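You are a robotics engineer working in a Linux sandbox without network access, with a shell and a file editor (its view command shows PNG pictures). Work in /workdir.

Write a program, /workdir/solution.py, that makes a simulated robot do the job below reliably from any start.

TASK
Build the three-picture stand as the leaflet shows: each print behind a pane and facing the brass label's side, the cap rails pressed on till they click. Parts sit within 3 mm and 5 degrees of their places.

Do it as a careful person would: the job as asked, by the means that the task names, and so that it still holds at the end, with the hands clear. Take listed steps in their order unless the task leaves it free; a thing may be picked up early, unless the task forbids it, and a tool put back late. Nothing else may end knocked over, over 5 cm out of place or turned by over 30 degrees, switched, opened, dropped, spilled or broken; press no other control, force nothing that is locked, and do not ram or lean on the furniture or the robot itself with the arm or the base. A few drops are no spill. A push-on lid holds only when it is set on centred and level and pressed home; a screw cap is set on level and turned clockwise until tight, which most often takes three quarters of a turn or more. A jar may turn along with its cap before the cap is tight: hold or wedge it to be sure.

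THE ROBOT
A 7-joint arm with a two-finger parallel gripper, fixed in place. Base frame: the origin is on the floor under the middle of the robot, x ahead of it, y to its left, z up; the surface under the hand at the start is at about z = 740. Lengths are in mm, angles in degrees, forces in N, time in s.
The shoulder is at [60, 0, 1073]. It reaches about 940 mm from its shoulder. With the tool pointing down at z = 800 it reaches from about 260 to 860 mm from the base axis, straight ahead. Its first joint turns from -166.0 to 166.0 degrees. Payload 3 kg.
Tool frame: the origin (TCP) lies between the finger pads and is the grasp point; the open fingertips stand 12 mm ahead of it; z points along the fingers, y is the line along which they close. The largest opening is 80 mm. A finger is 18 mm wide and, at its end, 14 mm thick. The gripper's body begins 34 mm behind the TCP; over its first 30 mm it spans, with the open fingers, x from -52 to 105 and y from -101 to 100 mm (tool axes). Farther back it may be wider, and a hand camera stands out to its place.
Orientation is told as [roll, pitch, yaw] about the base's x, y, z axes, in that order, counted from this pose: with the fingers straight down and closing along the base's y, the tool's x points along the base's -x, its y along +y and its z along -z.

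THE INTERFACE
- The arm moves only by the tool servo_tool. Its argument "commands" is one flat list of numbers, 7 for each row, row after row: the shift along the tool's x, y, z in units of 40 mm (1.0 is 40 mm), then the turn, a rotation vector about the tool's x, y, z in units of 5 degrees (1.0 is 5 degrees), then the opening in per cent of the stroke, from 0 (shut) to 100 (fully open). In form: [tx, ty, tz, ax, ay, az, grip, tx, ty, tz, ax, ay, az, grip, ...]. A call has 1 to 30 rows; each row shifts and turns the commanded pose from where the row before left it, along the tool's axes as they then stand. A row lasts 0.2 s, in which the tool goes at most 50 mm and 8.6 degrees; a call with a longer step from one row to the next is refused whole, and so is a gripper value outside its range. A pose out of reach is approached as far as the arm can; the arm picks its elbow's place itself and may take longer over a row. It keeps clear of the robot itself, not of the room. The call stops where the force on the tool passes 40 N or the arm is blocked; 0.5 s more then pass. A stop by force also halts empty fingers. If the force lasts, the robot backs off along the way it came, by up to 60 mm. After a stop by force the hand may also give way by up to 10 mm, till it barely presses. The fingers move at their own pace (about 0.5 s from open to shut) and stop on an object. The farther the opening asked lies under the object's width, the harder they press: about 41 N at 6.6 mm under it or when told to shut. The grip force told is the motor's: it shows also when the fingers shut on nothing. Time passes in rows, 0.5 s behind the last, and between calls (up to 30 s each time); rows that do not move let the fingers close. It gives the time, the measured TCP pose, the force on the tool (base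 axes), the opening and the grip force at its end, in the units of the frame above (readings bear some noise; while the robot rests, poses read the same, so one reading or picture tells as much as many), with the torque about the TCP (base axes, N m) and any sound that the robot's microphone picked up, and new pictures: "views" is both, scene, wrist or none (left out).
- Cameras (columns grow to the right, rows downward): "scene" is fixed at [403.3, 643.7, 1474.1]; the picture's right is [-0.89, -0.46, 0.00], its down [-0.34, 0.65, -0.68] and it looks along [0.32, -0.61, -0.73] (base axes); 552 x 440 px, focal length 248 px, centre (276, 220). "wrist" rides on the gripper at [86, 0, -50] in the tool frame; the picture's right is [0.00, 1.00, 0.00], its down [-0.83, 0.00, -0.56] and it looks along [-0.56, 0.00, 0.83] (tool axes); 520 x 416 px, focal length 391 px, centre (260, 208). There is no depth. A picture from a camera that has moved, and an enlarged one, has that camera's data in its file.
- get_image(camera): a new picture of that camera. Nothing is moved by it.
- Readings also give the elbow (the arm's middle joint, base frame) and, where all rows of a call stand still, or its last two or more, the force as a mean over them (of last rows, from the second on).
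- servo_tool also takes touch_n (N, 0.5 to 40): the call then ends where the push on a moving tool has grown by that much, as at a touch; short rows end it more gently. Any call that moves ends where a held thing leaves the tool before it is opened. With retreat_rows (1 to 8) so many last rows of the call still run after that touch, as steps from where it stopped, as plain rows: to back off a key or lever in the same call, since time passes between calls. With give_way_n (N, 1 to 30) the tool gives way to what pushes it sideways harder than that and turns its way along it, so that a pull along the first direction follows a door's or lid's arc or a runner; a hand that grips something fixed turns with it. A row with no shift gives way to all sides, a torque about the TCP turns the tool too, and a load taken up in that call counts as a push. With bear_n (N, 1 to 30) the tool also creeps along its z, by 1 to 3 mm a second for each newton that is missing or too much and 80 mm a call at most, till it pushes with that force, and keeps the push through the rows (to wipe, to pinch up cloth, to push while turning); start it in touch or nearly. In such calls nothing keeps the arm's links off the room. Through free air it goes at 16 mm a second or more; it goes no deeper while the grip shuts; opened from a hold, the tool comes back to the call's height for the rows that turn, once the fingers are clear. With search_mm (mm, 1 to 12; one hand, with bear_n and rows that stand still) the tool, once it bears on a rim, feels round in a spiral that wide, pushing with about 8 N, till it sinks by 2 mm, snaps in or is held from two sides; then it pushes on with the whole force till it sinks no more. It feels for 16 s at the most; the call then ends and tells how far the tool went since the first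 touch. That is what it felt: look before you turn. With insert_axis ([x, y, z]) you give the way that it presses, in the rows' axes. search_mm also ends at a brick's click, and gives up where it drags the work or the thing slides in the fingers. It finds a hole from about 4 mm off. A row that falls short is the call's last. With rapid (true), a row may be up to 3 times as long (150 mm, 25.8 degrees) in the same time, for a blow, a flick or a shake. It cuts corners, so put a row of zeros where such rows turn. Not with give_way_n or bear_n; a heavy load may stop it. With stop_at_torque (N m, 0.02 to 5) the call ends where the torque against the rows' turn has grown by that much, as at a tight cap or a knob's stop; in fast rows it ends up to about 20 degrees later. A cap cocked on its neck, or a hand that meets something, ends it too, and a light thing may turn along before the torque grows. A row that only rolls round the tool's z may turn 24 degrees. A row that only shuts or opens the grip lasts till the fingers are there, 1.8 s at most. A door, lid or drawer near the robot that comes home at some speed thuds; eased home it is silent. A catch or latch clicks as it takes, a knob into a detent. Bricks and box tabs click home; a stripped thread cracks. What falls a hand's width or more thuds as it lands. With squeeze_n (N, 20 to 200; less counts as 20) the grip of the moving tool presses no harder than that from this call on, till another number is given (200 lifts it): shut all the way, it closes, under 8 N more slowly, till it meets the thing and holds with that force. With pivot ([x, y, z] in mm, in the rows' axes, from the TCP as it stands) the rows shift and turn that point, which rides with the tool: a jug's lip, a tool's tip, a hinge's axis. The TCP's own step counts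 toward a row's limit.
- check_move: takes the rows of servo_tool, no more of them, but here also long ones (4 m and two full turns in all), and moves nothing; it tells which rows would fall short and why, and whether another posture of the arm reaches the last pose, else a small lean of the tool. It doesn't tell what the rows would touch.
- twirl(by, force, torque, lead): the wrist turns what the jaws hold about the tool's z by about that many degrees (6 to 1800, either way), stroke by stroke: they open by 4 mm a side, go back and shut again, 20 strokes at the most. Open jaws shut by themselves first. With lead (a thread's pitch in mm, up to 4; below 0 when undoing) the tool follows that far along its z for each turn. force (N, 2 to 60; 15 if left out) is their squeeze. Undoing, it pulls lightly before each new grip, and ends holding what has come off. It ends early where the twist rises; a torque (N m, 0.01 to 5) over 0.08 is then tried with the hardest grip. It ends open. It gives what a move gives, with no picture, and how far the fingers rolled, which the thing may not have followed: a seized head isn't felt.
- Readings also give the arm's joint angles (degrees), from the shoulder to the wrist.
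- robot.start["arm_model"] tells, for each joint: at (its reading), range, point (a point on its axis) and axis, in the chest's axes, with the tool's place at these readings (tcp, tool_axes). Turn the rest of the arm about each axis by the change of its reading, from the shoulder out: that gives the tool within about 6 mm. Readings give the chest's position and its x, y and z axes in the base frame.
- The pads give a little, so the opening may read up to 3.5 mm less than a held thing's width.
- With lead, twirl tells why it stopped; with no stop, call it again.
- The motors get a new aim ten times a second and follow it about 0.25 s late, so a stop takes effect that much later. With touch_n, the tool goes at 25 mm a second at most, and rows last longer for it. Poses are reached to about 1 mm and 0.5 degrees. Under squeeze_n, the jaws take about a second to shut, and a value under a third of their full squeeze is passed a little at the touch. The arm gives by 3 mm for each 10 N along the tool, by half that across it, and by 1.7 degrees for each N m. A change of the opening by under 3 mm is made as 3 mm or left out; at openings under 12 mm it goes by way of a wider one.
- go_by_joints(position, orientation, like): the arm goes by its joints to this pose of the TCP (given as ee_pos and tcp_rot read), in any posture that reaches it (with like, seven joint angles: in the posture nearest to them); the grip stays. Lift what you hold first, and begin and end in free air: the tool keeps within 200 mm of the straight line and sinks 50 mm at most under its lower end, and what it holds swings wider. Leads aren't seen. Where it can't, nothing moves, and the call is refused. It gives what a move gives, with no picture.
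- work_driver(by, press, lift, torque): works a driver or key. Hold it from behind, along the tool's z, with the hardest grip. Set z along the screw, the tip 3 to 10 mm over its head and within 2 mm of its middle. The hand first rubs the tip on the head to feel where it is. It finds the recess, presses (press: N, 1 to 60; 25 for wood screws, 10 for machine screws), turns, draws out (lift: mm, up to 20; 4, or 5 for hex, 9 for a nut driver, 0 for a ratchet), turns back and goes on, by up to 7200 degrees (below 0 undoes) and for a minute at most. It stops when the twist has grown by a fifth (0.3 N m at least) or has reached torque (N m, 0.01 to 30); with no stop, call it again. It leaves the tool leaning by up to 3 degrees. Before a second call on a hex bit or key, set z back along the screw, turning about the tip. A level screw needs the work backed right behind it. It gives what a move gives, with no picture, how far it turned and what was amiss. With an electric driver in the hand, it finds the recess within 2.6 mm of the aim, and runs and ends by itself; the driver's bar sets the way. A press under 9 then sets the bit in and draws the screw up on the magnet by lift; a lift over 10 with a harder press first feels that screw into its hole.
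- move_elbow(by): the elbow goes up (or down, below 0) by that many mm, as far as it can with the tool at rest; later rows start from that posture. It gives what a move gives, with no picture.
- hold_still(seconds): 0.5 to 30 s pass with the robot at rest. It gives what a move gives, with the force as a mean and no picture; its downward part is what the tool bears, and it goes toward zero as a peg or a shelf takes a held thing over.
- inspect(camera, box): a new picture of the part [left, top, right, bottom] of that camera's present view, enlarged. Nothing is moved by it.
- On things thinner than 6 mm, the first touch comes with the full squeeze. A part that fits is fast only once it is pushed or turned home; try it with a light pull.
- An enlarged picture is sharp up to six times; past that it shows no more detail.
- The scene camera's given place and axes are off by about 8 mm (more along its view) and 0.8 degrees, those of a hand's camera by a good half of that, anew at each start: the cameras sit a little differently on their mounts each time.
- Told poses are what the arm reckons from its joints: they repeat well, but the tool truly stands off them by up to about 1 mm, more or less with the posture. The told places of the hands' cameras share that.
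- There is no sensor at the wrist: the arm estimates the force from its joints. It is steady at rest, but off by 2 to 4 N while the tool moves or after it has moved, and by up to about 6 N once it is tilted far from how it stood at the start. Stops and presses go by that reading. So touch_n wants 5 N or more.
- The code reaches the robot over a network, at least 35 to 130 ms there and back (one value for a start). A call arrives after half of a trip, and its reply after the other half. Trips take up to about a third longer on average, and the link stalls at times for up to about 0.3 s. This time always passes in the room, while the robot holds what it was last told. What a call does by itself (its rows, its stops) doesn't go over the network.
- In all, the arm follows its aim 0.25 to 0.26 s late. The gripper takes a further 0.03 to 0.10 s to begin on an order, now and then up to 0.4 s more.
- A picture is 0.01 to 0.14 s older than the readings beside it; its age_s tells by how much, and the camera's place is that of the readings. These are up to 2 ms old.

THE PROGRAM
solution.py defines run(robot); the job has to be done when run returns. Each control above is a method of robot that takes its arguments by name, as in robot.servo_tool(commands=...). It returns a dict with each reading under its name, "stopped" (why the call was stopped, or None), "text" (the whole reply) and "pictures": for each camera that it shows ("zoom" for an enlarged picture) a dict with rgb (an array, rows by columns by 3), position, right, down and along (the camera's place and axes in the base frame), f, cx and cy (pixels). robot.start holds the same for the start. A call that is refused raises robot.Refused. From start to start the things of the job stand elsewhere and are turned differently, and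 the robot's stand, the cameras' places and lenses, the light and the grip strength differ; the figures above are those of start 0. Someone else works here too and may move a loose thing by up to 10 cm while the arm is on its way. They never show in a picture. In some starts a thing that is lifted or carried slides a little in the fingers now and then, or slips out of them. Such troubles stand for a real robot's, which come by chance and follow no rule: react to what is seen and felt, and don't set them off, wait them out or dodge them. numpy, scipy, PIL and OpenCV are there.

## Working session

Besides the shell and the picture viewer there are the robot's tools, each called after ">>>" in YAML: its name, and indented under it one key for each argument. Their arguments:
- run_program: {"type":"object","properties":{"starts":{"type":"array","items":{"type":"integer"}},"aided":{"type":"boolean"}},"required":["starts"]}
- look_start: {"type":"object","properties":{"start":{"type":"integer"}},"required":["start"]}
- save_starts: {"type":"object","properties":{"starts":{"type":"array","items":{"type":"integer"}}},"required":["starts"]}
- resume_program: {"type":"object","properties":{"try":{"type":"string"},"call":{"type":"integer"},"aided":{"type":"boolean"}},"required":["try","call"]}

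Start 0 reads:
t: 0.0
ee_pos: [443.2, -197.8, 1018.1]
tcp_rot: [0.0, 0.0, 0.0]
wrist_force: [0.0, 0.0, 0.0]
moment: [0.0, 0.0, 0.0]
gripper_width: 79.9
finger_force: 0.0
joint angles: [16.7, -22.0, -43.1, 144.1, -18.5, 53.8, -13.1]
elbow: [15.9, -72.0, 1389.3]
chest position: [-0.1, -0.1, 1072.9]
chest axes: [[1.0, 0.0, 0.0], [0.0, 1.0, 0.0], [0.0, 0.0, 1.0]]
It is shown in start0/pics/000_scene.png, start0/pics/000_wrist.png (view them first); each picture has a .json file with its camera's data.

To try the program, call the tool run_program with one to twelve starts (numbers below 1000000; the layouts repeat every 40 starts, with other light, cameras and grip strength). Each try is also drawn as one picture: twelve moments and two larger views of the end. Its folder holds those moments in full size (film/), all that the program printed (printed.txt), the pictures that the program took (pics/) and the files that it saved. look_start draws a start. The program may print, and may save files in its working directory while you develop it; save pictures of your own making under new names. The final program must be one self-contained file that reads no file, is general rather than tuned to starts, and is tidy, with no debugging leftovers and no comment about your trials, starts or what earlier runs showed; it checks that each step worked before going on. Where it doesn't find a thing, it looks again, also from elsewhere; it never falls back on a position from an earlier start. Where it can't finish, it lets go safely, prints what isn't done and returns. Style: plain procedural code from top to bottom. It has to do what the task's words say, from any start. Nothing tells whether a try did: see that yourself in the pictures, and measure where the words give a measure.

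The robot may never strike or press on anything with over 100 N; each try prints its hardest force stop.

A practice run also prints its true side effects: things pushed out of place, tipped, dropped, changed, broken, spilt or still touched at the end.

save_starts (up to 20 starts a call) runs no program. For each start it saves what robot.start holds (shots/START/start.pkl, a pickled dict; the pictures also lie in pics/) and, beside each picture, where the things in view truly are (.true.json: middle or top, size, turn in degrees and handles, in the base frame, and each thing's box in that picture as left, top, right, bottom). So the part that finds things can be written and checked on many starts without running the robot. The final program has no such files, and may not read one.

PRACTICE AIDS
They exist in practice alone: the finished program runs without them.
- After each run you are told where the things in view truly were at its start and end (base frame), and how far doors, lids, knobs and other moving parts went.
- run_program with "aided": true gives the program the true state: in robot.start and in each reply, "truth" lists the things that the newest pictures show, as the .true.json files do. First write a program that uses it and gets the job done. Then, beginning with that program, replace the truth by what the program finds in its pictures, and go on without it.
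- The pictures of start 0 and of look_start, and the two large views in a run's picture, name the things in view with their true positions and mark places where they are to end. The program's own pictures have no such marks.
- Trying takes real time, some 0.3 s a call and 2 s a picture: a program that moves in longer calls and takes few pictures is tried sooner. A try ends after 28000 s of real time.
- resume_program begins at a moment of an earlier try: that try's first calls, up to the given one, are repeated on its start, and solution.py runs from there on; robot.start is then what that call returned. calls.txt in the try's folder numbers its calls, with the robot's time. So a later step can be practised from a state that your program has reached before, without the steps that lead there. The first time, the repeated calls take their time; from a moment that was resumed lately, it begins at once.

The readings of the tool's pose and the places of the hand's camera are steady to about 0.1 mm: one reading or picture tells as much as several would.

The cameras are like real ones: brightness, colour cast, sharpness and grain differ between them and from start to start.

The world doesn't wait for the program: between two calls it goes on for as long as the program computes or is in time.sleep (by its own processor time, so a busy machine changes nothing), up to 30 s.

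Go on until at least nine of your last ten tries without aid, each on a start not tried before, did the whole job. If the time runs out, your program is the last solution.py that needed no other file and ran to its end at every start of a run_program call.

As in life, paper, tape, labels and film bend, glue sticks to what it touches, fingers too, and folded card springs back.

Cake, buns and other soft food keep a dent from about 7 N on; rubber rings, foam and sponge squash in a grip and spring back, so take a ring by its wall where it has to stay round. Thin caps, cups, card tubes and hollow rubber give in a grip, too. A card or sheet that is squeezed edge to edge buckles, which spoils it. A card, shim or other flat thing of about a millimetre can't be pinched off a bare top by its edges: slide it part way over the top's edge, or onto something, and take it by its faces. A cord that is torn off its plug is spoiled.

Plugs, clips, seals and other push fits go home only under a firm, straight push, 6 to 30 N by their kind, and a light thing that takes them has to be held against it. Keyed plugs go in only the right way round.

```bash
cd /workdir; ls -laR . | head -50; cat start0/pics/*.json; nproc; free -g; python3 -c "import numpy, scipy, cv2, PIL; print(numpy.__version__, scipy.__version__, cv2.__version__, PIL.__version__)"
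```

```text
.:
total 16
drwxr-xr-x  4 agent agent 4096 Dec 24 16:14 .
drwxr-xr-x 22 root  root  4096 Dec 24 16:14 ..
drwxr-xr-x  2 agent agent 4096 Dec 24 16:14 pics
drwxr-xr-x  3 agent agent 4096 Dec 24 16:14 start0

./pics:
total 8
drwxr-xr-x 2 agent agent 4096 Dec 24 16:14 .
drwxr-xr-x 4 agent agent 4096 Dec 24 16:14 ..

./start0:
total 12
drwxr-xr-x 3 agent agent 4096 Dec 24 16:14 .
drwxr-xr-x 4 agent agent 4096 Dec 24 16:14 ..
drwxr-xr-x 2 agent agent 4096 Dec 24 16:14 pics

./start0/pics:
total 608
drwxr-xr-x 2 agent agent   4096 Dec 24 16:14 .
drwxr-xr-x 3 agent agent   4096 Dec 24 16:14 ..
-rw-r--r-- 1 agent agent    197 Jan  1  1970 000_scene.json
-rw-r--r-- 1 agent agent 332245 Jan  1  1970 000_scene.png
-rw-r--r-- 1 agent agent    195 Jan  1  1970 000_wrist.json
-rw-r--r-- 1 agent agent 267967 Jan  1  1970 000_wrist.png
{"position": [403.3, 643.7, 1474.1], "right": [-0.8863, -0.4631, 0.0], "down": [-0.3375, 0.6459, -0.6848], "along": [0.3171, -0.6069, -0.7287], "f": 247.7, "cx": 276.0, "cy": 220.0, "age_s": 0.032}{"position": [355.1, -197.3, 1068.6], "right": [-0.0015, 1.0, -0.0007], "down": [0.8275, 0.0017, 0.5614], "along": [0.5614, 0.0002, -0.8275], "f": 391.4, "cx": 260.0, "cy": 208.0, "age_s": 0.043}2
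               total        used        free      shared  buff/cache   available
Mem:               3           0           3           0           0           3
Swap:              0           0           0
2.3.5 1.16.1 4.12.0 12.3.0
```

View /workdir/start0/pics/000_scene.png

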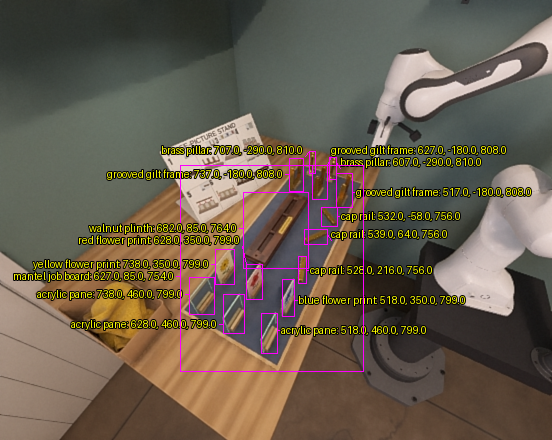

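View /workdir/start0/pics/000_wrist.png

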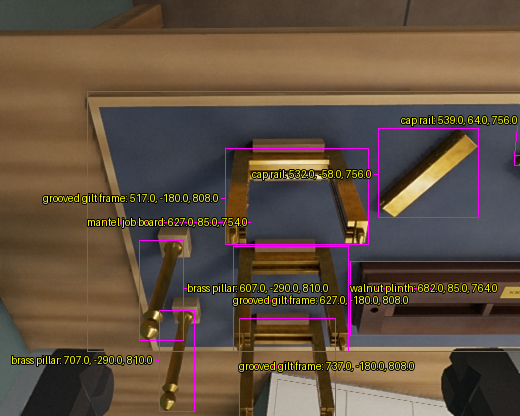

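>>> save_starts:
  starts: [0,1,2,3,4,5,6,7,8,9,10,11,12,13,14,15,16,17,18,19]

```text
shots/0: start.pkl, pics/000_scene.true.json, pics/000_wrist.true.json
shots/1: start.pkl, pics/000_scene.true.json, pics/000_wrist.true.json
shots/2: start.pkl, pics/000_scene.true.json, pics/000_wrist.true.json
shots/3: start.pkl, pics/000_scene.true.json, pics/000_wrist.true.json
shots/4: start.pkl, pics/000_scene.true.json, pics/000_wrist.true.json
shots/5: start.pkl, pics/000_scene.true.json, pics/000_wrist.true.json
shots/6: start.pkl, pics/000_scene.true.json, pics/000_wrist.true.json
shots/7: start.pkl, pics/000_scene.true.json, pics/000_wrist.true.json
shots/8: start.pkl, pics/000_scene.true.json, pics/000_wrist.true.json
shots/9: start.pkl, pics/000_scene.true.json, pics/000_wrist.true.json
shots/10: start.pkl, pics/000_scene.true.json, pics/000_wrist.true.json
shots/11: start.pkl, pics/000_scene.true.json, pics/000_wrist.true.json
shots/12: start.pkl, pics/000_scene.true.json, pics/000_wrist.true.json
shots/13: start.pkl, pics/000_scene.true.json, pics/000_wrist.true.json
shots/14: start.pkl, pics/000_scene.true.json, pics/000_wrist.true.json
shots/15: start.pkl, pics/000_scene.true.json, pics/000_wrist.true.json
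shots/16: start.pkl, pics/000_scene.true.json, pics/000_wrist.true.json
shots/17: start.pkl, pics/000_scene.true.json, pics/000_wrist.true.json
shots/18: start.pkl, pics/000_scene.true.json, pics/000_wrist.true.json
shots/19: start.pkl, pics/000_scene.true.json, pics/000_wrist.true.json
```

>>> look_start:
  start: 1

```text
t: 0.0
ee_pos: [514.4, 9.1, 1061.8]
tcp_rot: [0.0, 0.0, 0.0]
wrist_force: [0.0, 0.0, 0.0]
moment: [0.0, 0.0, 0.0]
gripper_width: 79.9
finger_force: 0.2
joint angles: [-0.3, -15.3, 1.4, 136.9, 0.5, 58.4, 0.8]
elbow: [56.0, 2.0, 1399.9]
chest position: [-0.0, 0.0, 1072.9]
chest axes: [[1.0, 0.0, 0.0], [0.0, 1.0, 0.0], [0.0, 0.0, 1.0]]
pictures: runs/002_start1/pics/000_scene.png, runs/002_start1/pics/000_wrist.png
```

```bash
cd /workdir; python3 -c "
import json
for t in json.load(open('shots/0/pics/000_scene.true.json')): print(t)
" ; cat shots/0/pics/000_scene.true.json | head -c 600; ls shots/0/pics; python3 -c "
import pickle
d=pickle.load(open('shots/0/start.pkl','rb'))
for k,v in d.items():
    if k!='pictures': print(k, v)
    else:
        for c,p in v.items(): print(c,{a:(b if a!='rgb' else b.shape) for a,b in p.items()})
"
```

```text
time_s
things
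{"time_s": 0.0, "things": [{"name": "grooved gilt frame", "centre": [737.0, -180.0, 808.0], "size": [92.0, 18.0, 118.0], "yaw": -90.0, "tilt": 0, "foot_top_z": [749.0, 867.0], "box": [289, 158, 303, 191]}, {"name": "red flower print", "centre": [628.0, 350.0, 799.0], "size": [74.0, 2.0, 100.0], "yaw": -90.0, "tilt": 2, "foot_top_z": [749.0, 849.0], "box": [246, 264, 262, 299]}, {"name": "acrylic pane", "centre": [738.0, 460.0, 799.0], "size": [74.0, 2.0, 100.0], "yaw": -90.0, "tilt": 2, "foot_top_z": [749.0, 849.0], "box": [189, 277, 214, 314]}, {"name": "grooved gilt frame", "centre": [627.0,000_scene.json
000_scene.png
000_scene.true.json
000_wrist.json
000_wrist.png
000_wrist.true.json
stopped None
text t: 0.0
ee_pos: [443.2, -197.8, 1018.1]
tcp_rot: [0.0, 0.0, 0.0]
wrist_force: [0.0, 0.0, 0.0]
moment: [0.0, 0.0, 0.0]
gripper_width: 79.9
finger_force: 0.0
joint angles: [16.7, -22.0, -43.1, 144.1, -18.5, 53.8, -13.1]
elbow: [15.9, -72.0, 1389.3]
chest position: [-0.1, -0.1, 1072.9]
chest axes: [[1.0, 0.0, 0.0], [0.0, 1.0, 0.0], [0.0, 0.0, 1.0]]
t 0.0
ee_pos [443.2, -197.8, 1018.1]
tcp_rot [0.0, 0.0, 0.0]
wrist_force [0.0, 0.0, 0.0]
moment [0.0, 0.0, 0.0]
gripper_width 79.9
finger_force 0.0
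joint angles [16.7, -22.0, -43.1, 144.1, -18.5, 53.8, -13.1]
elbow [15.9, -72.0, 1389.3]
chest position [-0.1, -0.1, 1072.9]
chest axes [[1.0, 0.0, 0.0], [0.0, 1.0, 0.0], [0.0, 0.0, 1.0]]
scene {'position': array([ 403.3,  643.7, 1474.1]), 'right': array([-0.8863, -0.4631,  0.    ]), 'down': array([-0.3375,  0.6459, -0.6848]), 'along': array([ 0.3171, -0.6069, -0.7287]), 'f': 247.7, 'cx': 276.0, 'cy': 220.0, 'age_s': 0.032, 'rgb': (440, 552, 3)}
wrist {'position': array([ 355.1, -197.3, 1068.6]), 'right': array([-1.5e-03,  1.0e+00, -7.0e-04]), 'down': array([0.8275, 0.0017, 0.5614]), 'along': array([ 5.614e-01,  2.000e-04, -8.275e-01]), 'f': 391.4, 'cx': 260.0, 'cy': 208.0, 'age_s': 0.043, 'rgb': (416, 520, 3)}
arm_model {'at': [16.71, -22.0, -43.06, 144.09, -18.49, 53.82, -13.06], 'range': [[-164.0, 164.0], [-99.0, 99.0], [-164.0, 164.0], [6.0, 174.0], [-164.0, 164.0], [-33.0, 179.0], [-209.0, 119.0]], 'point': [[60.0, 0.0, 0.0], [60.0, 0.0, 0.0], [-53.4, -34.0, 293.0], [16.3, -71.9, 315.6], [357.4, -177.8, 152.0], [357.4, -177.8, 152.0], [443.1, -197.6, 45.0]], 'axis': [[0.0, 0.0, 1.0], [-0.2875, 0.9578, 0.0], [-0.3588, -0.1077, 0.9272], [0.3963, 0.8818, 0.2558], [0.7863, -0.1822, -0.5904], [0.2256, 0.9742, -0.0001], [0.0, -0.0001, -1.0]], 'slides': [False, False, False, False, False, False, False], 'tcp': [443.1, -197.7, -55.0], 'tool_axes': [[-1.0, -0.0004, 0.0], [-0.0004, 1.0, -0.0001], [0.0, -0.0001, -1.0]]}
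```

View /workdir/runs/002_start1/pics/000_scene.png

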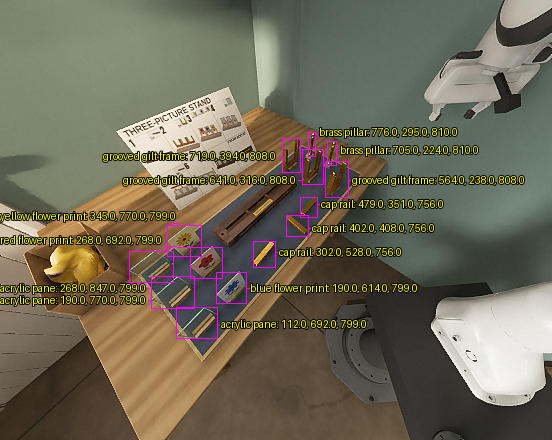

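View /workdir/runs/002_start1/pics/000_wrist.png

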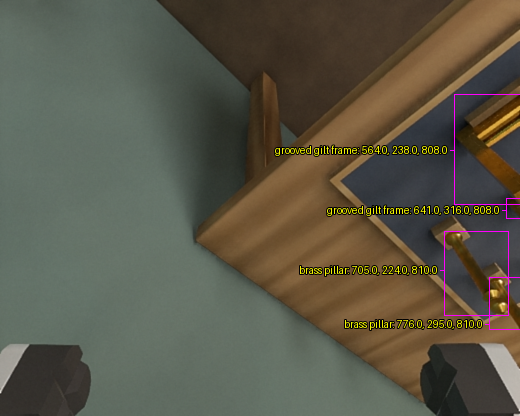

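>>> save_starts:
  starts: [20,21,22,23,24,25,26,27,28,29,30,31,32,33,34,35,36,37,38,39]

```text
shots/20: start.pkl, pics/000_scene.true.json, pics/000_wrist.true.json
shots/21: start.pkl, pics/000_scene.true.json, pics/000_wrist.true.json
shots/22: start.pkl, pics/000_scene.true.json, pics/000_wrist.true.json
shots/23: start.pkl, pics/000_scene.true.json, pics/000_wrist.true.json
shots/24: start.pkl, pics/000_scene.true.json, pics/000_wrist.true.json
shots/25: start.pkl, pics/000_scene.true.json, pics/000_wrist.true.json
shots/26: start.pkl, pics/000_scene.true.json, pics/000_wrist.true.json
shots/27: start.pkl, pics/000_scene.true.json, pics/000_wrist.true.json
shots/28: start.pkl, pics/000_scene.true.json, pics/000_wrist.true.json
shots/29: start.pkl, pics/000_scene.true.json, pics/000_wrist.true.json
shots/30: start.pkl, pics/000_scene.true.json, pics/000_wrist.true.json
shots/31: start.pkl, pics/000_scene.true.json, pics/000_wrist.true.json
shots/32: start.pkl, pics/000_scene.true.json, pics/000_wrist.true.json
shots/33: start.pkl, pics/000_scene.true.json, pics/000_wrist.true.json
shots/34: start.pkl, pics/000_scene.true.json, pics/000_wrist.true.json
shots/35: start.pkl, pics/000_scene.true.json, pics/000_wrist.true.json
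shots/36: start.pkl, pics/000_scene.true.json, pics/000_wrist.true.json
shots/37: start.pkl, pics/000_scene.true.json, pics/000_wrist.true.json
shots/38: start.pkl, pics/000_scene.true.json, pics/000_wrist.true.json
shots/39: start.pkl, pics/000_scene.true.json, pics/000_wrist.true.json
```

```bash
cd /workdir; python3 -c "
import json
for t in json.load(open('shots/0/pics/000_scene.true.json'))['things']: print(t)
print()
for t in json.load(open('shots/1/pics/000_scene.true.json'))['things']: print(t)
"
```

```text
{'name': 'grooved gilt frame', 'centre': [737.0, -180.0, 808.0], 'size': [92.0, 18.0, 118.0], 'yaw': -90.0, 'tilt': 0, 'foot_top_z': [749.0, 867.0], 'box': [289, 158, 303, 191]}
{'name': 'red flower print', 'centre': [628.0, 350.0, 799.0], 'size': [74.0, 2.0, 100.0], 'yaw': -90.0, 'tilt': 2, 'foot_top_z': [749.0, 849.0], 'box': [246, 264, 262, 299]}
{'name': 'acrylic pane', 'centre': [738.0, 460.0, 799.0], 'size': [74.0, 2.0, 100.0], 'yaw': -90.0, 'tilt': 2, 'foot_top_z': [749.0, 849.0], 'box': [189, 277, 214, 314]}
{'name': 'grooved gilt frame', 'centre': [627.0, -180.0, 808.0], 'size': [92.0, 18.0, 118.0], 'yaw': -90.0, 'tilt': 0, 'foot_top_z': [749.0, 867.0], 'box': [312, 165, 327, 199]}
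{'name': 'blue flower print', 'centre': [518.0, 350.0, 799.0], 'size': [74.0, 2.0, 100.0], 'yaw': -90.0, 'tilt': 2, 'foot_top_z': [749.0, 849.0], 'box': [282, 279, 294, 316]}
{'name': 'acrylic pane', 'centre': [628.0, 460.0, 799.0], 'size': [74.0, 2.0, 100.0], 'yaw': -90.0, 'tilt': 2, 'foot_top_z': [749.0, 849.0], 'box': [223, 294, 244, 333]}
{'name': 'grooved gilt frame', 'centre': [517.0, -180.0, 808.0], 'size': [92.0, 18.0, 118.0], 'yaw': -90.0, 'tilt': 0, 'foot_top_z': [749.0, 867.0], 'box': [336, 173, 352, 207]}
{'name': 'yellow flower print', 'centre': [738.0, 350.0, 799.0], 'size': [74.0, 2.0, 100.0], 'yaw': -90.0, 'tilt': 2, 'foot_top_z': [749.0, 849.0], 'box': [215, 249, 234, 284]}
{'name': 'acrylic pane', 'centre': [518.0, 460.0, 799.0], 'size': [74.0, 2.0, 100.0], 'yaw': -90.0, 'tilt': 2, 'foot_top_z': [749.0, 849.0], 'box': [261, 313, 277, 353]}
{'name': 'brass pillar', 'centre': [707.0, -290.0, 810.0], 'size': [18.0, 18.0, 123.0], 'yaw': -90.0, 'tilt': 0, 'foot_top_z': [749.0, 872.0], 'box': [309, 151, 315, 173]}
{'name': 'brass pillar', 'centre': [607.0, -290.0, 810.0], 'size': [18.0, 18.0, 123.0], 'yaw': -90.0, 'tilt': 0, 'foot_top_z': [749.0, 872.0], 'box': [329, 157, 336, 179]}
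{'name': 'cap rail', 'centre': [528.0, 216.0, 756.0], 'size': [92.0, 18.0, 15.0], 'yaw': 107.0, 'tilt': 0, 'foot_top_z': [749.0, 764.0], 'box': [298, 256, 306, 283]}
{'name': 'cap rail', 'centre': [539.0, 64.0, 756.0], 'size': [92.0, 18.0, 15.0], 'yaw': 57.0, 'tilt': 0, 'foot_top_z': [749.0, 764.0], 'box': [304, 229, 327, 244]}
{'name': 'cap rail', 'centre': [532.0, -58.0, 756.0], 'size': [92.0, 18.0, 15.0], 'yaw': -38.0, 'tilt': 0, 'foot_top_z': [749.0, 764.0], 'box': [321, 207, 337, 226]}
{'name': 'mantel job board', 'centre': [627.0, 85.0, 754.0], 'size': [860.0, 330.0, 29.0], 'yaw': -90.0, 'tilt': 0, 'foot_top_z': [740.0, 769.0], 'box': [180, 165, 363, 371]}
{'name': 'walnut plinth', 'centre': [682.0, 85.0, 764.0], 'size': [372.0, 88.0, 31.0], 'yaw': -90.0, 'tilt': 0, 'foot_top_z': [749.0, 780.0], 'box': [243, 192, 308, 268]}

{'name': 'grooved gilt frame', 'centre': [719.0, 394.0, 808.0], 'size': [92.0, 18.0, 118.0], 'yaw': -45.0, 'tilt': 0, 'foot_top_z': [749.0, 867.0], 'box': [282, 138, 300, 172]}
{'name': 'red flower print', 'centre': [268.0, 692.0, 799.0], 'size': [74.0, 2.0, 100.0], 'yaw': -45.0, 'tilt': 2, 'foot_top_z': [749.0, 849.0], 'box': [190, 247, 222, 278]}
{'name': 'acrylic pane', 'centre': [268.0, 847.0, 799.0], 'size': [74.0, 2.0, 100.0], 'yaw': -45.0, 'tilt': 2, 'foot_top_z': [749.0, 849.0], 'box': [129, 251, 173, 282]}
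{'name': 'grooved gilt frame', 'centre': [641.0, 316.0, 808.0], 'size': [92.0, 18.0, 118.0], 'yaw': -45.0, 'tilt': 0, 'foot_top_z': [749.0, 867.0], 'box': [302, 149, 323, 184]}
{'name': 'blue flower print', 'centre': [190.0, 614.0, 799.0], 'size': [74.0, 2.0, 100.0], 'yaw': -45.0, 'tilt': 2, 'foot_top_z': [749.0, 849.0], 'box': [216, 272, 246, 303]}
{'name': 'acrylic pane', 'centre': [190.0, 770.0, 799.0], 'size': [74.0, 2.0, 100.0], 'yaw': -45.0, 'tilt': 2, 'foot_top_z': [749.0, 849.0], 'box': [151, 276, 194, 308]}
{'name': 'grooved gilt frame', 'centre': [564.0, 238.0, 808.0], 'size': [92.0, 18.0, 118.0], 'yaw': -45.0, 'tilt': 0, 'foot_top_z': [749.0, 867.0], 'box': [325, 161, 348, 197]}
{'name': 'yellow flower print', 'centre': [345.0, 770.0, 799.0], 'size': [74.0, 2.0, 100.0], 'yaw': -45.0, 'tilt': 2, 'foot_top_z': [749.0, 849.0], 'box': [167, 225, 201, 256]}
{'name': 'acrylic pane', 'centre': [112.0, 692.0, 799.0], 'size': [74.0, 2.0, 100.0], 'yaw': -45.0, 'tilt': 2, 'foot_top_z': [749.0, 849.0], 'box': [176, 307, 217, 338]}
{'name': 'brass pillar', 'centre': [776.0, 295.0, 810.0], 'size': [18.0, 18.0, 123.0], 'yaw': -45.0, 'tilt': 0, 'foot_top_z': [749.0, 872.0], 'box': [308, 132, 315, 156]}
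{'name': 'brass pillar', 'centre': [705.0, 224.0, 810.0], 'size': [18.0, 18.0, 123.0], 'yaw': -45.0, 'tilt': 0, 'foot_top_z': [749.0, 872.0], 'box': [327, 141, 336, 165]}
{'name': 'cap rail', 'centre': [302.0, 528.0, 756.0], 'size': [92.0, 18.0, 15.0], 'yaw': -41.0, 'tilt': 0, 'foot_top_z': [749.0, 764.0], 'box': [253, 241, 275, 267]}
{'name': 'cap rail', 'centre': [402.0, 408.0, 756.0], 'size': [92.0, 18.0, 15.0], 'yaw': -141.0, 'tilt': 0, 'foot_top_z': [749.0, 764.0], 'box': [286, 215, 308, 236]}
{'name': 'cap rail', 'centre': [479.0, 351.0, 756.0], 'size': [92.0, 18.0, 15.0], 'yaw': -43.0, 'tilt': 0, 'foot_top_z': [749.0, 764.0], 'box': [300, 197, 317, 217]}
```

```bash
cd /workdir; cat > lay.py <<'E'
import json, pickle, numpy as np
for s in range(40):
    T=json.load(open(f'shots/{s}/pics/000_scene.true.json'))['things']
    d=pickle.load(open(f'shots/{s}/start.pkl','rb'))
    b=[t for t in T if 'board' in t['name']][0]
    a=np.radians(b['yaw']); R=np.array([[np.cos(a),np.sin(a)],[-np.sin(a),np.cos(a)]])
    print(s,'board',b['centre'],b['yaw'],b['size'],'r',round(np.hypot(*b['centre'][:2])),'robot',np.round(R@(-np.array(b['centre'][:2]))),'ee',d['ee_pos'],d['tcp_rot'],'chest',d['chest position'],'f',d['pictures']['scene']['f'],d['pictures']['wrist']['f'], d['pictures']['scene']['position'])
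    o=[]
    for t in sorted(T,key=lambda t:t['name']):
        if t is b: continue
        p=R@(np.array(t['centre'][:2])-b['centre'][:2])
        o.append(f"{t['name'].split()[0][:3]}({p[0]:.0f},{p[1]:.0f},{(t['yaw']-b['yaw']+180)%360-180:.0f})")
    print('    ',' '.join(o))
E
python3 lay.py
```

```text
0 board [627.0, 85.0, 754.0] -90.0 [860.0, 330.0, 29.0] r 633 robot [  85. -627.] ee [443.2, -197.8, 1018.1] [0.0, 0.0, 0.0] chest [-0.1, -0.1, 1072.9] f 247.7 391.4 [ 403.3  643.7 1474.1]
     acr(-375,111,0) acr(-375,1,0) acr(-375,-109,0) blu(-265,-109,0) bra(375,80,0) bra(375,-20,0) cap(-131,-99,-163) cap(21,-88,147) cap(143,-95,52) gro(265,110,0) gro(265,-0,0) gro(265,-110,0) red(-265,1,0) wal(0,55,0) yel(-265,111,0)Traceback (most recent call last):
  File "/workdir/lay.py", line 5, in <module>
    b=[t for t in T if 'board' in t['name']][0]
      ~~~~~~~~~~~~~~~~~~~~~~~~~~~~~~~~~~~~~~^^^
IndexError: list index out of range
```

```bash
cd /workdir; cat > lay.py <<'E'
import json, pickle, numpy as np
for s in range(40):
    T=json.load(open(f'shots/{s}/pics/000_scene.true.json'))['things']
    d=pickle.load(open(f'shots/{s}/start.pkl','rb'))
    b=[t for t in T if 'plinth' in t['name']][0]
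    a=np.radians(b['yaw']); R=np.array([[np.cos(a),np.sin(a)],[-np.sin(a),np.cos(a)]])
    print(s,'pl',b['centre'],b['yaw'],b['size'],'robot',np.round(R@(-np.array(b['centre'][:2]))),'ee',d['ee_pos'],d['tcp_rot'],'f',d['pictures']['scene']['f'],d['pictures']['wrist']['f'], d['pictures']['scene']['position'])
    o=[]
    for t in sorted(T,key=lambda t:t['name']):
        if t is b: continue
        p=R@(np.array(t['centre'][:2])-b['centre'][:2])
        o.append(f"{t['name'].split()[0][:3]}({p[0]:.0f},{p[1]:.0f},{(t['yaw']-b['yaw']+180)%360-180:.0f})")
    print('    ',' '.join(o))
E
python3 lay.py
```

```text
0 pl [682.0, 85.0, 764.0] -90.0 [372.0, 88.0, 31.0] robot [  85. -682.] ee [443.2, -197.8, 1018.1] [0.0, 0.0, 0.0] f 247.7 391.4 [ 403.3  643.7 1474.1]
     acr(-375,56,0) acr(-375,-54,0) acr(-375,-164,0) blu(-265,-164,0) bra(375,25,0) bra(375,-75,0) cap(-131,-154,-163) cap(21,-143,147) cap(143,-150,52) gro(265,55,0) gro(265,-55,0) gro(265,-165,0) man(-0,-55,0) red(-265,-54,0) yel(-265,56,0)Traceback (most recent call last):
  File "/workdir/lay.py", line 5, in <module>
    b=[t for t in T if 'plinth' in t['name']][0]
      ~~~~~~~~~~~~~~~~~~~~~~~~~~~~~~~~~~~~~~~^^^
IndexError: list index out of range
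```

```bash
cd /workdir; cat > lay.py <<'E'
import json, pickle, numpy as np
for s in range(40):
    T=json.load(open(f'shots/{s}/pics/000_scene.true.json'))['things']
    W=json.load(open(f'shots/{s}/pics/000_wrist.true.json'))['things']
    for w in W:
        if not any(t['centre']==w['centre'] for t in T): T.append(w)
    d=pickle.load(open(f'shots/{s}/start.pkl','rb'))
    b=[t for t in T if 'frame' in t['name']]
    c=np.mean([t['centre'] for t in b],0); yaw=b[0]['yaw']
    a=np.radians(yaw); R=np.array([[np.cos(a),np.sin(a)],[-np.sin(a),np.cos(a)]])
    c[:2]-=R.T@[265,0]
    print(s,'c',c.round(),yaw,len(b),'robot',np.round(R@(-c[:2])),'ee',d['ee_pos'],d['tcp_rot'],'f',d['pictures']['scene']['f'],d['pictures']['wrist']['f'], d['pictures']['scene']['position'], d['chest position'])
    o=[]
    for t in sorted(T,key=lambda t:t['name']):
        p=R@(np.array(t['centre'][:2])-c[:2])
        o.append(f"{t['name'].split()[0][:3]}({p[0]:.0f},{p[1]:.0f},{(t['yaw']-yaw+180)%360-180:.0f})")
    print('    ',' '.join(o))
E
python3 lay.py
```

```text
0 c [627.  85. 808.] -90.0 3 robot [  85. -627.] ee [443.2, -197.8, 1018.1] [0.0, 0.0, 0.0] f 247.7 391.4 [ 403.3  643.7 1474.1] [-0.1, -0.1, 1072.9]
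     acr(-375,111,0) acr(-375,1,0) acr(-375,-109,0) blu(-265,-109,0) bra(375,80,0) bra(375,-20,0) cap(-131,-99,-163) cap(21,-88,147) cap(143,-95,52) gro(265,110,0) gro(265,-0,0) gro(265,-110,0) man(0,0,0) red(-265,1,0) wal(0,55,0) yel(-265,111,0)
1 c [454. 503. 808.] -45.0 3 robot [  35. -677.] ee [514.4, 9.1, 1061.8] [0.0, 0.0, 0.0] f 185.0 391.4 [  55.7  499.6 1312.9] [-0.0, 0.0, 1072.9]
     acr(-374,111,0) acr(-375,2,0) acr(-375,-108,0) blu(-265,-108,0) bra(375,80,0) bra(375,-20,0) cap(-125,-90,4) cap(31,-104,-96) cap(125,-90,2) gro(265,110,0) gro(265,-0,0) gro(265,-110,0) red(-265,2,0) yel(-266,111,0)
2 c [348. 397. 808.] -45.0 3 robot [  35. -527.] ee [281.8, 412.9, 1067.9] [0.0, 0.0, 0.0] f 213.2 391.4 [ 398.   645.6 1312.3] [-0.1, -0.1, 1072.9]
     acr(-375,111,0) acr(-375,2,0) acr(-375,-108,0) blu(-265,-108,0) bra(375,81,0) bra(375,-20,0) cap(-143,-100,-116) cap(-0,-90,-3) cap(149,-95,147) gro(265,110,0) gro(265,0,0) gro(265,-110,0) man(1,0,0) red(-265,1,0) wal(1,55,0) yel(-265,112,0)
3 c [313. 433. 808.] -45.0 3 robot [  85. -527.] ee [157.5, 392.7, 1078.7] [-0.1, 0.0, 0.0] f 185.0 391.4 [  50.8  645.6 1312.2] [0.0, -0.0, 1073.0]
     acr(-375,111,0) acr(-375,1,0) acr(-375,-108,0) blu(-265,-109,0) bra(375,80,0) bra(376,-20,0) cap(-124,-90,4) cap(14,-91,178) cap(125,-90,2) gro(265,110,0) gro(265,-0,0) gro(265,-110,0) man(0,0,0) red(-265,1,0) wal(-1,55,0) yel(-265,111,0)
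4 c [454. 362. 808.] -45.0 3 robot [ -65. -577.] ee [385.3, 166.0, 1027.1] [0.0, -0.1, 0.2] f 248.2 391.4 [  55.8  498.6 1313. ] [-0.2, 0.1, 1073.0]
     acr(-375,112,0) acr(-375,1,0) acr(-375,-109,0) blu(-265,-108,0) bra(376,80,0) bra(375,-20,0) cap(-125,-90,4) cap(23,-104,-73) cap(125,-90,2) gro(265,110,0) gro(265,-0,0) gro(265,-110,0) man(0,-0,0) red(-264,1,0) wal(0,55,0) yel(-265,111,0)
5 c [454. 503. 808.] -45.0 3 robot [  35. -677.] ee [238.1, 408.0, 1074.7] [-0.1, 0.0, 0.1] f 185.0 391.4 [ 399.4  646.5 1311.9] [0.1, -0.1, 1073.3]
     acr(-374,111,0) acr(-375,2,0) acr(-375,-108,0) blu(-265,-108,0) bra(375,80,0) bra(375,-20,0) cap(-125,-90,4) cap(16,-84,-108) cap(106,-103,-126) gro(265,110,0) gro(265,-0,0) gro(265,-110,0) man(0,-0,0) red(-265,2,0) wal(0,55,0) yel(-266,111,0)
6 c [115. 527. 808.] 0.0 3 robot [-115. -527.] ee [-19.2, 399.0, 1068.2] [0.0, 0.0, -0.2] f 253.5 391.4 [ 218.5  647.1 1471.7] [0.1, -0.0, 1073.1]
     acr(-375,111,0) acr(-375,1,0) acr(-375,-109,0) blu(-265,-109,0) bra(375,80,0) bra(375,-20,0) cap(-125,-90,4) cap(-11,-77,-178) cap(125,-90,2) gro(265,110,0) gro(265,0,0) gro(265,-110,0) man(0,0,0) red(-265,1,0) wal(0,55,0) yel(-265,111,0)
7 c [383. 503. 808.] -45.0 3 robot [  85. -627.] ee [484.3, 13.6, 1060.7] [0.0, 0.1, 0.0] f 210.6 391.4 [ 398.2  645.1 1472.6] [0.1, 0.0, 1073.0]
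     acr(-375,111,0) acr(-375,2,0) acr(-375,-109,0) blu(-265,-109,0) bra(375,80,0) bra(375,-20,0) cap(-138,-96,129) cap(16,-100,-80) cap(125,-90,2) gro(265,110,0) gro(265,0,0) gro(265,-110,0) red(-265,2,0) yel(-265,112,0)
8 c [383. 503. 808.] -45.0 3 robot [  85. -627.] ee [430.0, 225.6, 1056.3] [0.0, 0.0, 0.0] f 197.9 391.4 [  54.9  500.7 1312.4] [-0.2, 0.0, 1073.1]
     acr(-375,111,0) acr(-375,2,0) acr(-375,-109,0) blu(-265,-109,0) bra(375,80,0) bra(375,-20,0) cap(-125,-90,4) cap(0,-90,-3) cap(125,-90,2) gro(265,110,0) gro(265,0,0) gro(265,-110,0) man(0,-0,0) red(-265,2,0) wal(0,55,0) yel(-265,112,0)
9 c [383. 503. 808.] -45.0 3 robot [  85. -627.] ee [154.6, 436.7, 1047.3] [0.0, 0.0, 0.0] f 283.1 391.4 [ 398.4  499.2 1471.3] [-0.1, -0.0, 1073.2]
     acr(-375,111,0) acr(-375,2,0) acr(-375,-109,0) blu(-265,-109,0) bra(375,80,0) bra(375,-20,0) cap(-125,-90,4) cap(0,-90,-3) cap(125,-90,2) gro(265,110,0) gro(265,0,0) gro(265,-110,0) man(0,-0,0) red(-265,2,0) wal(0,55,0) yel(-265,112,0)
10 c [348. 468. 808.] -45.0 3 robot [  85. -577.] ee [473.8, 102.2, 1028.3] [0.0, 0.1, 0.0] f 185.0 391.4 [  54.6  498.9 1312.3] [-0.0, -0.0, 1073.1]
     acr(-375,111,0) acr(-375,1,0) acr(-375,-109,0) blu(-265,-108,0) bra(375,81,0) bra(375,-20,0) cap(-125,-90,4) cap(0,-91,-3) cap(113,-94,60) gro(265,110,0) gro(265,-0,0) gro(265,-110,0) red(-265,1,0) yel(-265,111,0)
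11 c [348. 468. 808.] -45.0 3 robot [  85. -577.] ee [479.2, 243.9, 1094.2] [0.0, 0.0, 0.0] f 216.0 391.4 [  54.6  498.9 1472.4] [-0.1, -0.1, 1072.9]
     acr(-375,111,0) acr(-374,1,0) acr(-374,-109,0) blu(-265,-108,0) bra(375,81,0) bra(375,-20,0) cap(-107,-89,52) cap(1,-91,-3) cap(126,-90,2) gro(265,110,0) gro(265,0,0) gro(265,-110,0) man(1,0,0) red(-265,1,0) wal(1,55,0) yel(-265,111,0)
12 c [419. 397. 808.] -45.0 3 robot [ -15. -577.] ee [295.8, 391.6, 1105.3] [0.0, 0.0, 0.0] f 185.0 391.4 [ 221.   646.1 1312. ] [0.1, 0.0, 1073.1]
     acr(-375,111,0) acr(-376,1,0) acr(-375,-108,0) blu(-265,-109,0) bra(375,80,0) bra(375,-20,0) cap(-125,-90,4) cap(11,-103,-74) cap(125,-91,2) gro(265,110,0) gro(265,0,0) gro(265,-110,0) man(1,0,0) red(-265,1,0) wal(1,55,0) yel(-265,112,0)
13 c [454. 433. 808.] -45.0 3 robot [ -15. -627.] ee [178.3, 442.1, 1053.6] [0.0, 0.0, 0.0] f 245.2 391.4 [ 400.8  499.5 1471.3] [0.0, -0.2, 1072.8]
     acr(-375,112,0) acr(-375,2,0) acr(-375,-109,0) blu(-265,-109,0) bra(375,80,0) bra(375,-20,0) cap(-142,-96,17) cap(18,-80,-180) cap(125,-90,2) gro(265,110,0) gro(265,-0,0) gro(265,-109,0) man(-0,0,0) red(-265,2,0) wal(-0,55,0) yel(-265,111,0)
14 c [383. 433. 808.] -45.0 3 robot [  35. -577.] ee [388.5, 381.5, 1013.1] [0.0, 0.0, 0.0] f 221.4 391.4 [ 398.7  646.8 1311.8] [-0.2, -0.2, 1072.8]
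     acr(-375,112,0) acr(-375,1,0) acr(-375,-109,0) blu(-265,-109,0) bra(375,80,0) bra(375,-21,0) cap(-125,-91,4) cap(20,-93,89) cap(125,-90,2) gro(265,110,0) gro(265,0,0) gro(265,-110,0) man(-0,0,0) red(-265,1,0) wal(-0,55,0) yel(-265,112,0)
15 c [383. 433. 808.] -45.0 3 robot [  35. -577.] ee [388.8, 388.3, 1089.2] [0.0, 0.0, 0.0] f 185.0 391.4 [  55.   501.1 1312.6] [0.0, 0.1, 1073.0]
     acr(-375,112,0) acr(-375,1,0) acr(-375,-109,0) blu(-265,-109,0) bra(375,80,0) bra(375,-21,0) cap(-125,-91,4) cap(0,-90,-3) cap(125,-90,2) gro(265,110,0) gro(265,0,0) gro(265,-110,0) man(-0,0,0) red(-265,1,0) wal(-0,55,0) yel(-265,112,0)
16 c [527.  85. 808.] -90.0 3 robot [  85. -527.] ee [424.5, -63.2, 1082.0] [0.0, 0.0, 0.0] f 247.8 391.4 [ 225.6  645.7 1474. ] [-0.0, 0.1, 1073.0]
     acr(-375,111,0) acr(-375,1,0) acr(-375,-109,0) blu(-265,-109,0) bra(375,80,0) bra(375,-20,0) cap(-133,-93,177) cap(-0,-90,-3) cap(125,-90,2) gro(265,110,0) gro(265,-0,0) gro(265,-110,0) man(0,0,0) red(-265,1,0) wal(0,55,0) yel(-265,111,0)
17 c [348. 397. 808.] -45.0 3 robot [  35. -527.] ee [469.1, -122.9, 1068.0] [0.0, 0.0, 0.0] f 185.0 391.4 [ 221.9  646.  1472.2] [0.1, 0.1, 1073.0]
     acr(-375,111,0) acr(-375,2,0) acr(-375,-108,0) blu(-265,-108,0) bra(375,81,0) bra(375,-20,0) cap(-125,-90,4) cap(-11,-93,101) cap(126,-90,2) gro(265,110,0) gro(265,0,0) gro(265,-110,0) red(-265,1,0) yel(-265,112,0)
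18 c [ 65. 577. 808.] 0.0 3 robot [ -65. -577.] ee [517.8, 212.8, 1002.1] [0.0, 0.0, 0.0] f 239.8 391.4 [ 220.1  646.9 1471.6] [0.0, 0.1, 1073.0]
     acr(-375,111,0) acr(-375,1,0) acr(-375,-109,0) blu(-265,-109,0) bra(375,80,0) bra(375,-20,0) cap(-125,-90,4) cap(30,-85,108) cap(125,-90,2) gro(265,110,0) gro(265,0,0) gro(265,-110,0) red(-265,1,0) yel(-265,111,0)
19 c [348. 397. 808.] -45.0 3 robot [  35. -527.] ee [402.3, 271.4, 1036.3] [0.0, 0.0, 0.0] f 189.5 391.4 [  54.4  646.5 1312.8] [-0.1, 0.1, 1072.9]
     acr(-375,111,0) acr(-375,2,0) acr(-375,-108,0) blu(-265,-108,0) bra(375,81,0) bra(375,-20,0) cap(-125,-90,4) cap(21,-70,-49) cap(140,-100,-44) gro(265,110,0) gro(265,0,0) gro(265,-110,0) man(1,0,0) red(-265,1,0) wal(1,55,0) yel(-265,112,0)
20 c [383. 503. 808.] -45.0 3 robot [  85. -627.] ee [375.7, 414.9, 1044.8] [0.0, 0.0, 0.0] f 223.4 391.4 [ 398.6  646.5 1311.9] [-0.2, -0.1, 1072.9]
     acr(-375,111,0) acr(-375,2,0) acr(-375,-109,0) blu(-265,-109,0) bra(375,80,0) bra(375,-20,0) cap(-125,-90,4) cap(0,-90,-3) cap(117,-99,94) gro(265,110,0) gro(265,0,0) gro(265,-110,0) man(0,-0,0) red(-265,2,0) wal(0,55,0) yel(-265,112,0)
21 c [383. 433. 808.] -45.0 3 robot [  35. -577.] ee [270.9, 481.1, 1085.4] [0.0, -0.1, 0.0] f 185.0 391.4 [ 398.7  646.8 1311.8] [-0.1, 0.0, 1072.9]
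     acr(-375,112,0) acr(-375,1,0) acr(-375,-109,0) blu(-265,-109,0) bra(375,80,0) bra(375,-21,0) cap(-125,-91,4) cap(0,-90,-3) cap(125,-90,2) gro(265,110,0) gro(265,0,0) gro(265,-110,0) man(-0,0,0) red(-265,1,0) wal(-0,55,0) yel(-265,112,0)
22 c [348. 468. 808.] -45.0 3 robot [  85. -577.] ee [132.6, 443.6, 1020.0] [0.0, 0.0, 0.0] f 209.6 391.4 [ 398.3  645.2 1312.5] [-0.0, 0.0, 1072.9]
     acr(-375,111,0) acr(-374,1,0) acr(-374,-109,0) blu(-265,-108,0) bra(375,81,0) bra(375,-20,0) cap(-146,-87,-13) cap(1,-91,-3) cap(114,-80,-7) gro(265,110,0) gro(265,0,0) gro(265,-110,0) man(1,0,0) red(-265,1,0) wal(1,55,0) yel(-265,111,0)
23 c [454. 503. 808.] -45.0 3 robot [  35. -677.] ee [434.4, -63.0, 996.2] [-0.1, -0.1, 0.1] f 187.4 391.4 [ 221.2  645.9 1472.1] [-0.1, 0.1, 1072.9]
     acr(-374,111,0) acr(-375,2,0) acr(-375,-108,0) blu(-265,-108,0) bra(375,80,0) bra(375,-20,0) cap(-125,-90,4) cap(18,-77,67) cap(142,-73,-131) gro(265,110,0) gro(265,-0,0) gro(265,-110,0) red(-265,2,0) yel(-266,111,0)
24 c [454. 503. 808.] -45.0 3 robot [  35. -677.] ee [380.4, 357.1, 1015.6] [-0.1, 0.0, 0.0] f 201.1 391.4 [ 399.7  498.2 1311.4] [0.1, 0.0, 1073.0]
     acr(-374,111,0) acr(-375,2,0) acr(-375,-108,0) blu(-265,-108,0) bra(375,80,0) bra(375,-20,0) cap(-125,-90,4) cap(-15,-76,-133) cap(107,-96,31) gro(265,110,0) gro(265,-0,0) gro(265,-110,0) man(0,-0,0) red(-265,2,0) wal(0,55,0) yel(-266,111,0)
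25 c [348. 397. 808.] -45.0 3 robot [  35. -527.] ee [464.6, 31.0, 1098.2] [0.0, 0.0, 0.0] f 185.0 391.4 [ 219.8  646.7 1311.7] [-0.1, 0.1, 1073.0]
     acr(-375,111,0) acr(-375,2,0) acr(-375,-108,0) blu(-265,-108,0) bra(375,81,0) bra(375,-20,0) cap(-125,-90,4) cap(-0,-90,-3) cap(128,-78,29) gro(265,110,0) gro(265,0,0) gro(265,-110,0) red(-265,1,0) yel(-265,112,0)
26 c [348. 468. 808.] -45.0 3 robot [  85. -577.] ee [378.4, 84.4, 1054.1] [0.0, 0.0, 0.0] f 185.0 391.4 [ 399.7  496.5 1471.8] [-0.1, -0.2, 1072.9]
     acr(-375,111,0) acr(-375,1,0) acr(-375,-109,0) blu(-265,-108,0) bra(375,81,0) bra(375,-20,0) cap(-125,-90,4) cap(0,-91,-3) cap(125,-90,2) gro(265,110,0) gro(265,-0,0) gro(265,-110,0) red(-265,1,0) yel(-265,111,0)
27 c [383. 503. 808.] -45.0 3 robot [  85. -627.] ee [485.8, 19.5, 999.2] [0.0, -0.1, 0.0] f 186.8 391.4 [ 398.4  496.3 1472. ] [0.1, -0.0, 1073.1]
     acr(-375,111,0) acr(-375,2,0) acr(-375,-109,0) blu(-265,-109,0) bra(375,80,0) bra(375,-20,0) cap(-112,-95,122) cap(0,-90,-3) cap(125,-90,2) gro(265,110,0) gro(265,0,0) gro(265,-110,0) red(-265,2,0) yel(-265,112,0)
28 c [419. 468. 808.] -45.0 3 robot [  35. -627.] ee [116.7, 436.1, 1071.9] [0.0, 0.0, -0.1] f 234.0 391.4 [ 220.6  498.2 1471.3] [-0.1, -0.0, 1072.9]
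     acr(-375,111,0) acr(-375,1,0) acr(-374,-109,0) blu(-265,-109,0) bra(375,80,0) bra(375,-20,0) cap(-125,-90,4) cap(-14,-91,74) cap(125,-91,2) gro(265,110,0) gro(265,0,0) gro(265,-110,0) man(1,0,0) red(-265,1,0) yel(-265,111,0)
29 c [348. 468. 808.] -45.0 3 robot [  85. -577.] ee [464.0, -70.6, 1019.9] [0.0, 0.0, 0.1] f 185.0 391.4 [  54.   500.8 1312.1] [-0.1, 0.0, 1072.9]
     acr(-375,111,0) acr(-374,1,0) acr(-374,-109,0) blu(-265,-108,0) bra(375,81,0) bra(375,-20,0) cap(-125,-90,4) cap(1,-91,-3) cap(126,-90,2) gro(265,110,0) gro(265,0,0) gro(265,-110,0) red(-265,1,0) yel(-265,111,0)
30 c [454. 433. 808.] -45.0 3 robot [ -15. -627.] ee [430.4, 224.0, 1070.2] [0.0, 0.0, 0.0] f 209.5 391.4 [  55.2  647.4 1473. ] [0.2, -0.2, 1073.0]
     acr(-375,112,0) acr(-375,2,0) acr(-375,-109,0) blu(-265,-109,0) bra(375,80,0) bra(375,-20,0) cap(-125,-90,4) cap(-0,-90,-3) cap(125,-90,2) gro(265,110,0) gro(265,-0,0) gro(265,-109,0) man(-0,0,0) red(-265,2,0) wal(-0,55,0) yel(-265,111,0)
31 c [383. 503. 808.] -45.0 3 robot [  85. -627.] ee [556.6, 11.7, 1045.7] [0.0, -0.2, 0.0] f 185.0 391.4 [  54.3  500.6 1312.2] [0.1, 0.1, 1073.0]
     acr(-375,111,0) acr(-375,2,0) acr(-375,-109,0) blu(-265,-109,0) bra(375,80,0) bra(375,-20,0) cap(-125,-90,4) cap(0,-90,-3) cap(125,-90,2) gro(265,110,0) gro(265,0,0) gro(265,-110,0) red(-265,2,0) yel(-265,112,0)
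32 c [383. 503. 808.] -45.0 3 robot [  85. -627.] ee [477.0, 87.5, 1024.5] [0.0, 0.0, 0.0] f 222.8 391.4 [  54.1  498.8 1472.1] [-0.2, -0.0, 1073.0]
     acr(-375,111,0) acr(-375,2,0) acr(-375,-109,0) blu(-265,-109,0) bra(375,80,0) bra(375,-20,0) cap(-114,-101,-99) cap(-10,-105,122) cap(143,-85,103) gro(265,110,0) gro(265,0,0) gro(265,-110,0) red(-265,2,0) yel(-265,112,0)
33 c [383. 503. 808.] -45.0 3 robot [  85. -627.] ee [382.3, 298.5, 1012.0] [0.0, 0.0, 0.0] f 185.0 391.4 [ 220.   646.4 1311.8] [0.2, -0.0, 1073.3]
     acr(-375,111,0) acr(-375,2,0) acr(-375,-109,0) blu(-265,-109,0) bra(375,80,0) bra(375,-20,0) cap(-127,-103,-75) cap(0,-90,-3) cap(132,-77,43) gro(265,110,0) gro(265,0,0) gro(265,-110,0) man(0,-0,0) red(-265,2,0) wal(0,55,0) yel(-265,112,0)
34 c [419. 468. 808.] -45.0 3 robot [  35. -627.] ee [410.8, -14.0, 1035.0] [0.0, 0.0, 0.1] f 185.0 391.4 [  54.9  498.3 1312.6] [-0.1, -0.2, 1073.0]
     acr(-375,111,0) acr(-375,1,0) acr(-374,-109,0) blu(-266,-109,0) bra(374,80,0) bra(375,-20,0) cap(-125,-90,4) cap(0,-90,-3) cap(125,-90,2) gro(265,110,0) gro(265,0,0) gro(265,-110,0) red(-265,1,0) yel(-265,111,0)
35 c [454. 503. 808.] -45.0 3 robot [  35. -677.] ee [453.5, 23.2, 1010.1] [0.0, 0.0, 0.1] f 204.4 391.4 [  55.4  647.1 1313.1] [-0.2, 0.1, 1073.1]
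     acr(-374,111,0) acr(-375,2,0) acr(-375,-108,0) blu(-265,-108,0) bra(375,80,0) bra(375,-20,0) cap(-125,-90,4) cap(26,-91,-47) cap(125,-90,2) gro(265,110,0) gro(265,-0,0) gro(265,-110,0) red(-265,2,0) yel(-266,111,0)
36 c [348. 468. 808.] -45.0 3 robot [  85. -577.] ee [267.5, 462.1, 1012.6] [0.0, 0.0, 0.0] f 249.7 391.4 [ 398.   646.4 1312. ] [-0.2, -0.0, 1073.0]
     acr(-375,111,0) acr(-374,1,0) acr(-374,-109,0) blu(-265,-108,0) bra(375,81,0) bra(375,-20,0) cap(-125,-90,4) cap(1,-91,-3) cap(109,-77,-47) gro(265,110,0) gro(265,0,0) gro(265,-110,0) man(1,0,0) red(-265,1,0) wal(1,55,0) yel(-265,111,0)
37 c [419. 468. 808.] -45.0 3 robot [  35. -627.] ee [375.8, 69.4, 1084.3] [0.0, 0.0, 0.0] f 185.0 391.4 [  55.   498.8 1312.5] [-0.1, 0.2, 1073.0]
     acr(-375,111,0) acr(-375,1,0) acr(-374,-109,0) blu(-266,-109,0) bra(374,80,0) bra(375,-20,0) cap(-113,-95,125) cap(17,-78,15) cap(125,-90,2) gro(265,110,0) gro(265,0,0) gro(265,-110,0) red(-265,1,0) yel(-265,111,0)
38 c [313. 433. 808.] -45.0 3 robot [  85. -527.] ee [403.3, 141.3, 997.3] [0.0, 0.0, 0.0] f 214.1 391.4 [ 397.7  497.5 1471.7] [-0.1, 0.1, 1073.0]
     acr(-375,111,0) acr(-375,1,0) acr(-375,-108,0) blu(-265,-109,0) bra(375,80,0) bra(376,-20,0) cap(-147,-90,-115) cap(-18,-95,93) cap(125,-90,2) gro(265,110,0) gro(265,-0,0) gro(265,-110,0) man(0,0,0) red(-265,1,0) wal(-1,55,0) yel(-265,111,0)
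39 c [313. 433. 808.] -45.0 3 robot [  85. -527.] ee [516.3, -22.8, 1018.5] [0.0, 0.0, 0.0] f 191.7 391.4 [ 398.9  496.3 1471.9] [0.0, -0.0, 1073.1]
     acr(-375,111,0) acr(-375,1,0) acr(-375,-108,0) blu(-265,-109,0) bra(375,80,0) bra(376,-20,0) cap(-124,-90,4) cap(-7,-82,47) cap(125,-90,2) gro(265,110,0) gro(265,-0,0) gro(265,-110,0) red(-265,1,0) yel(-265,111,0)
```

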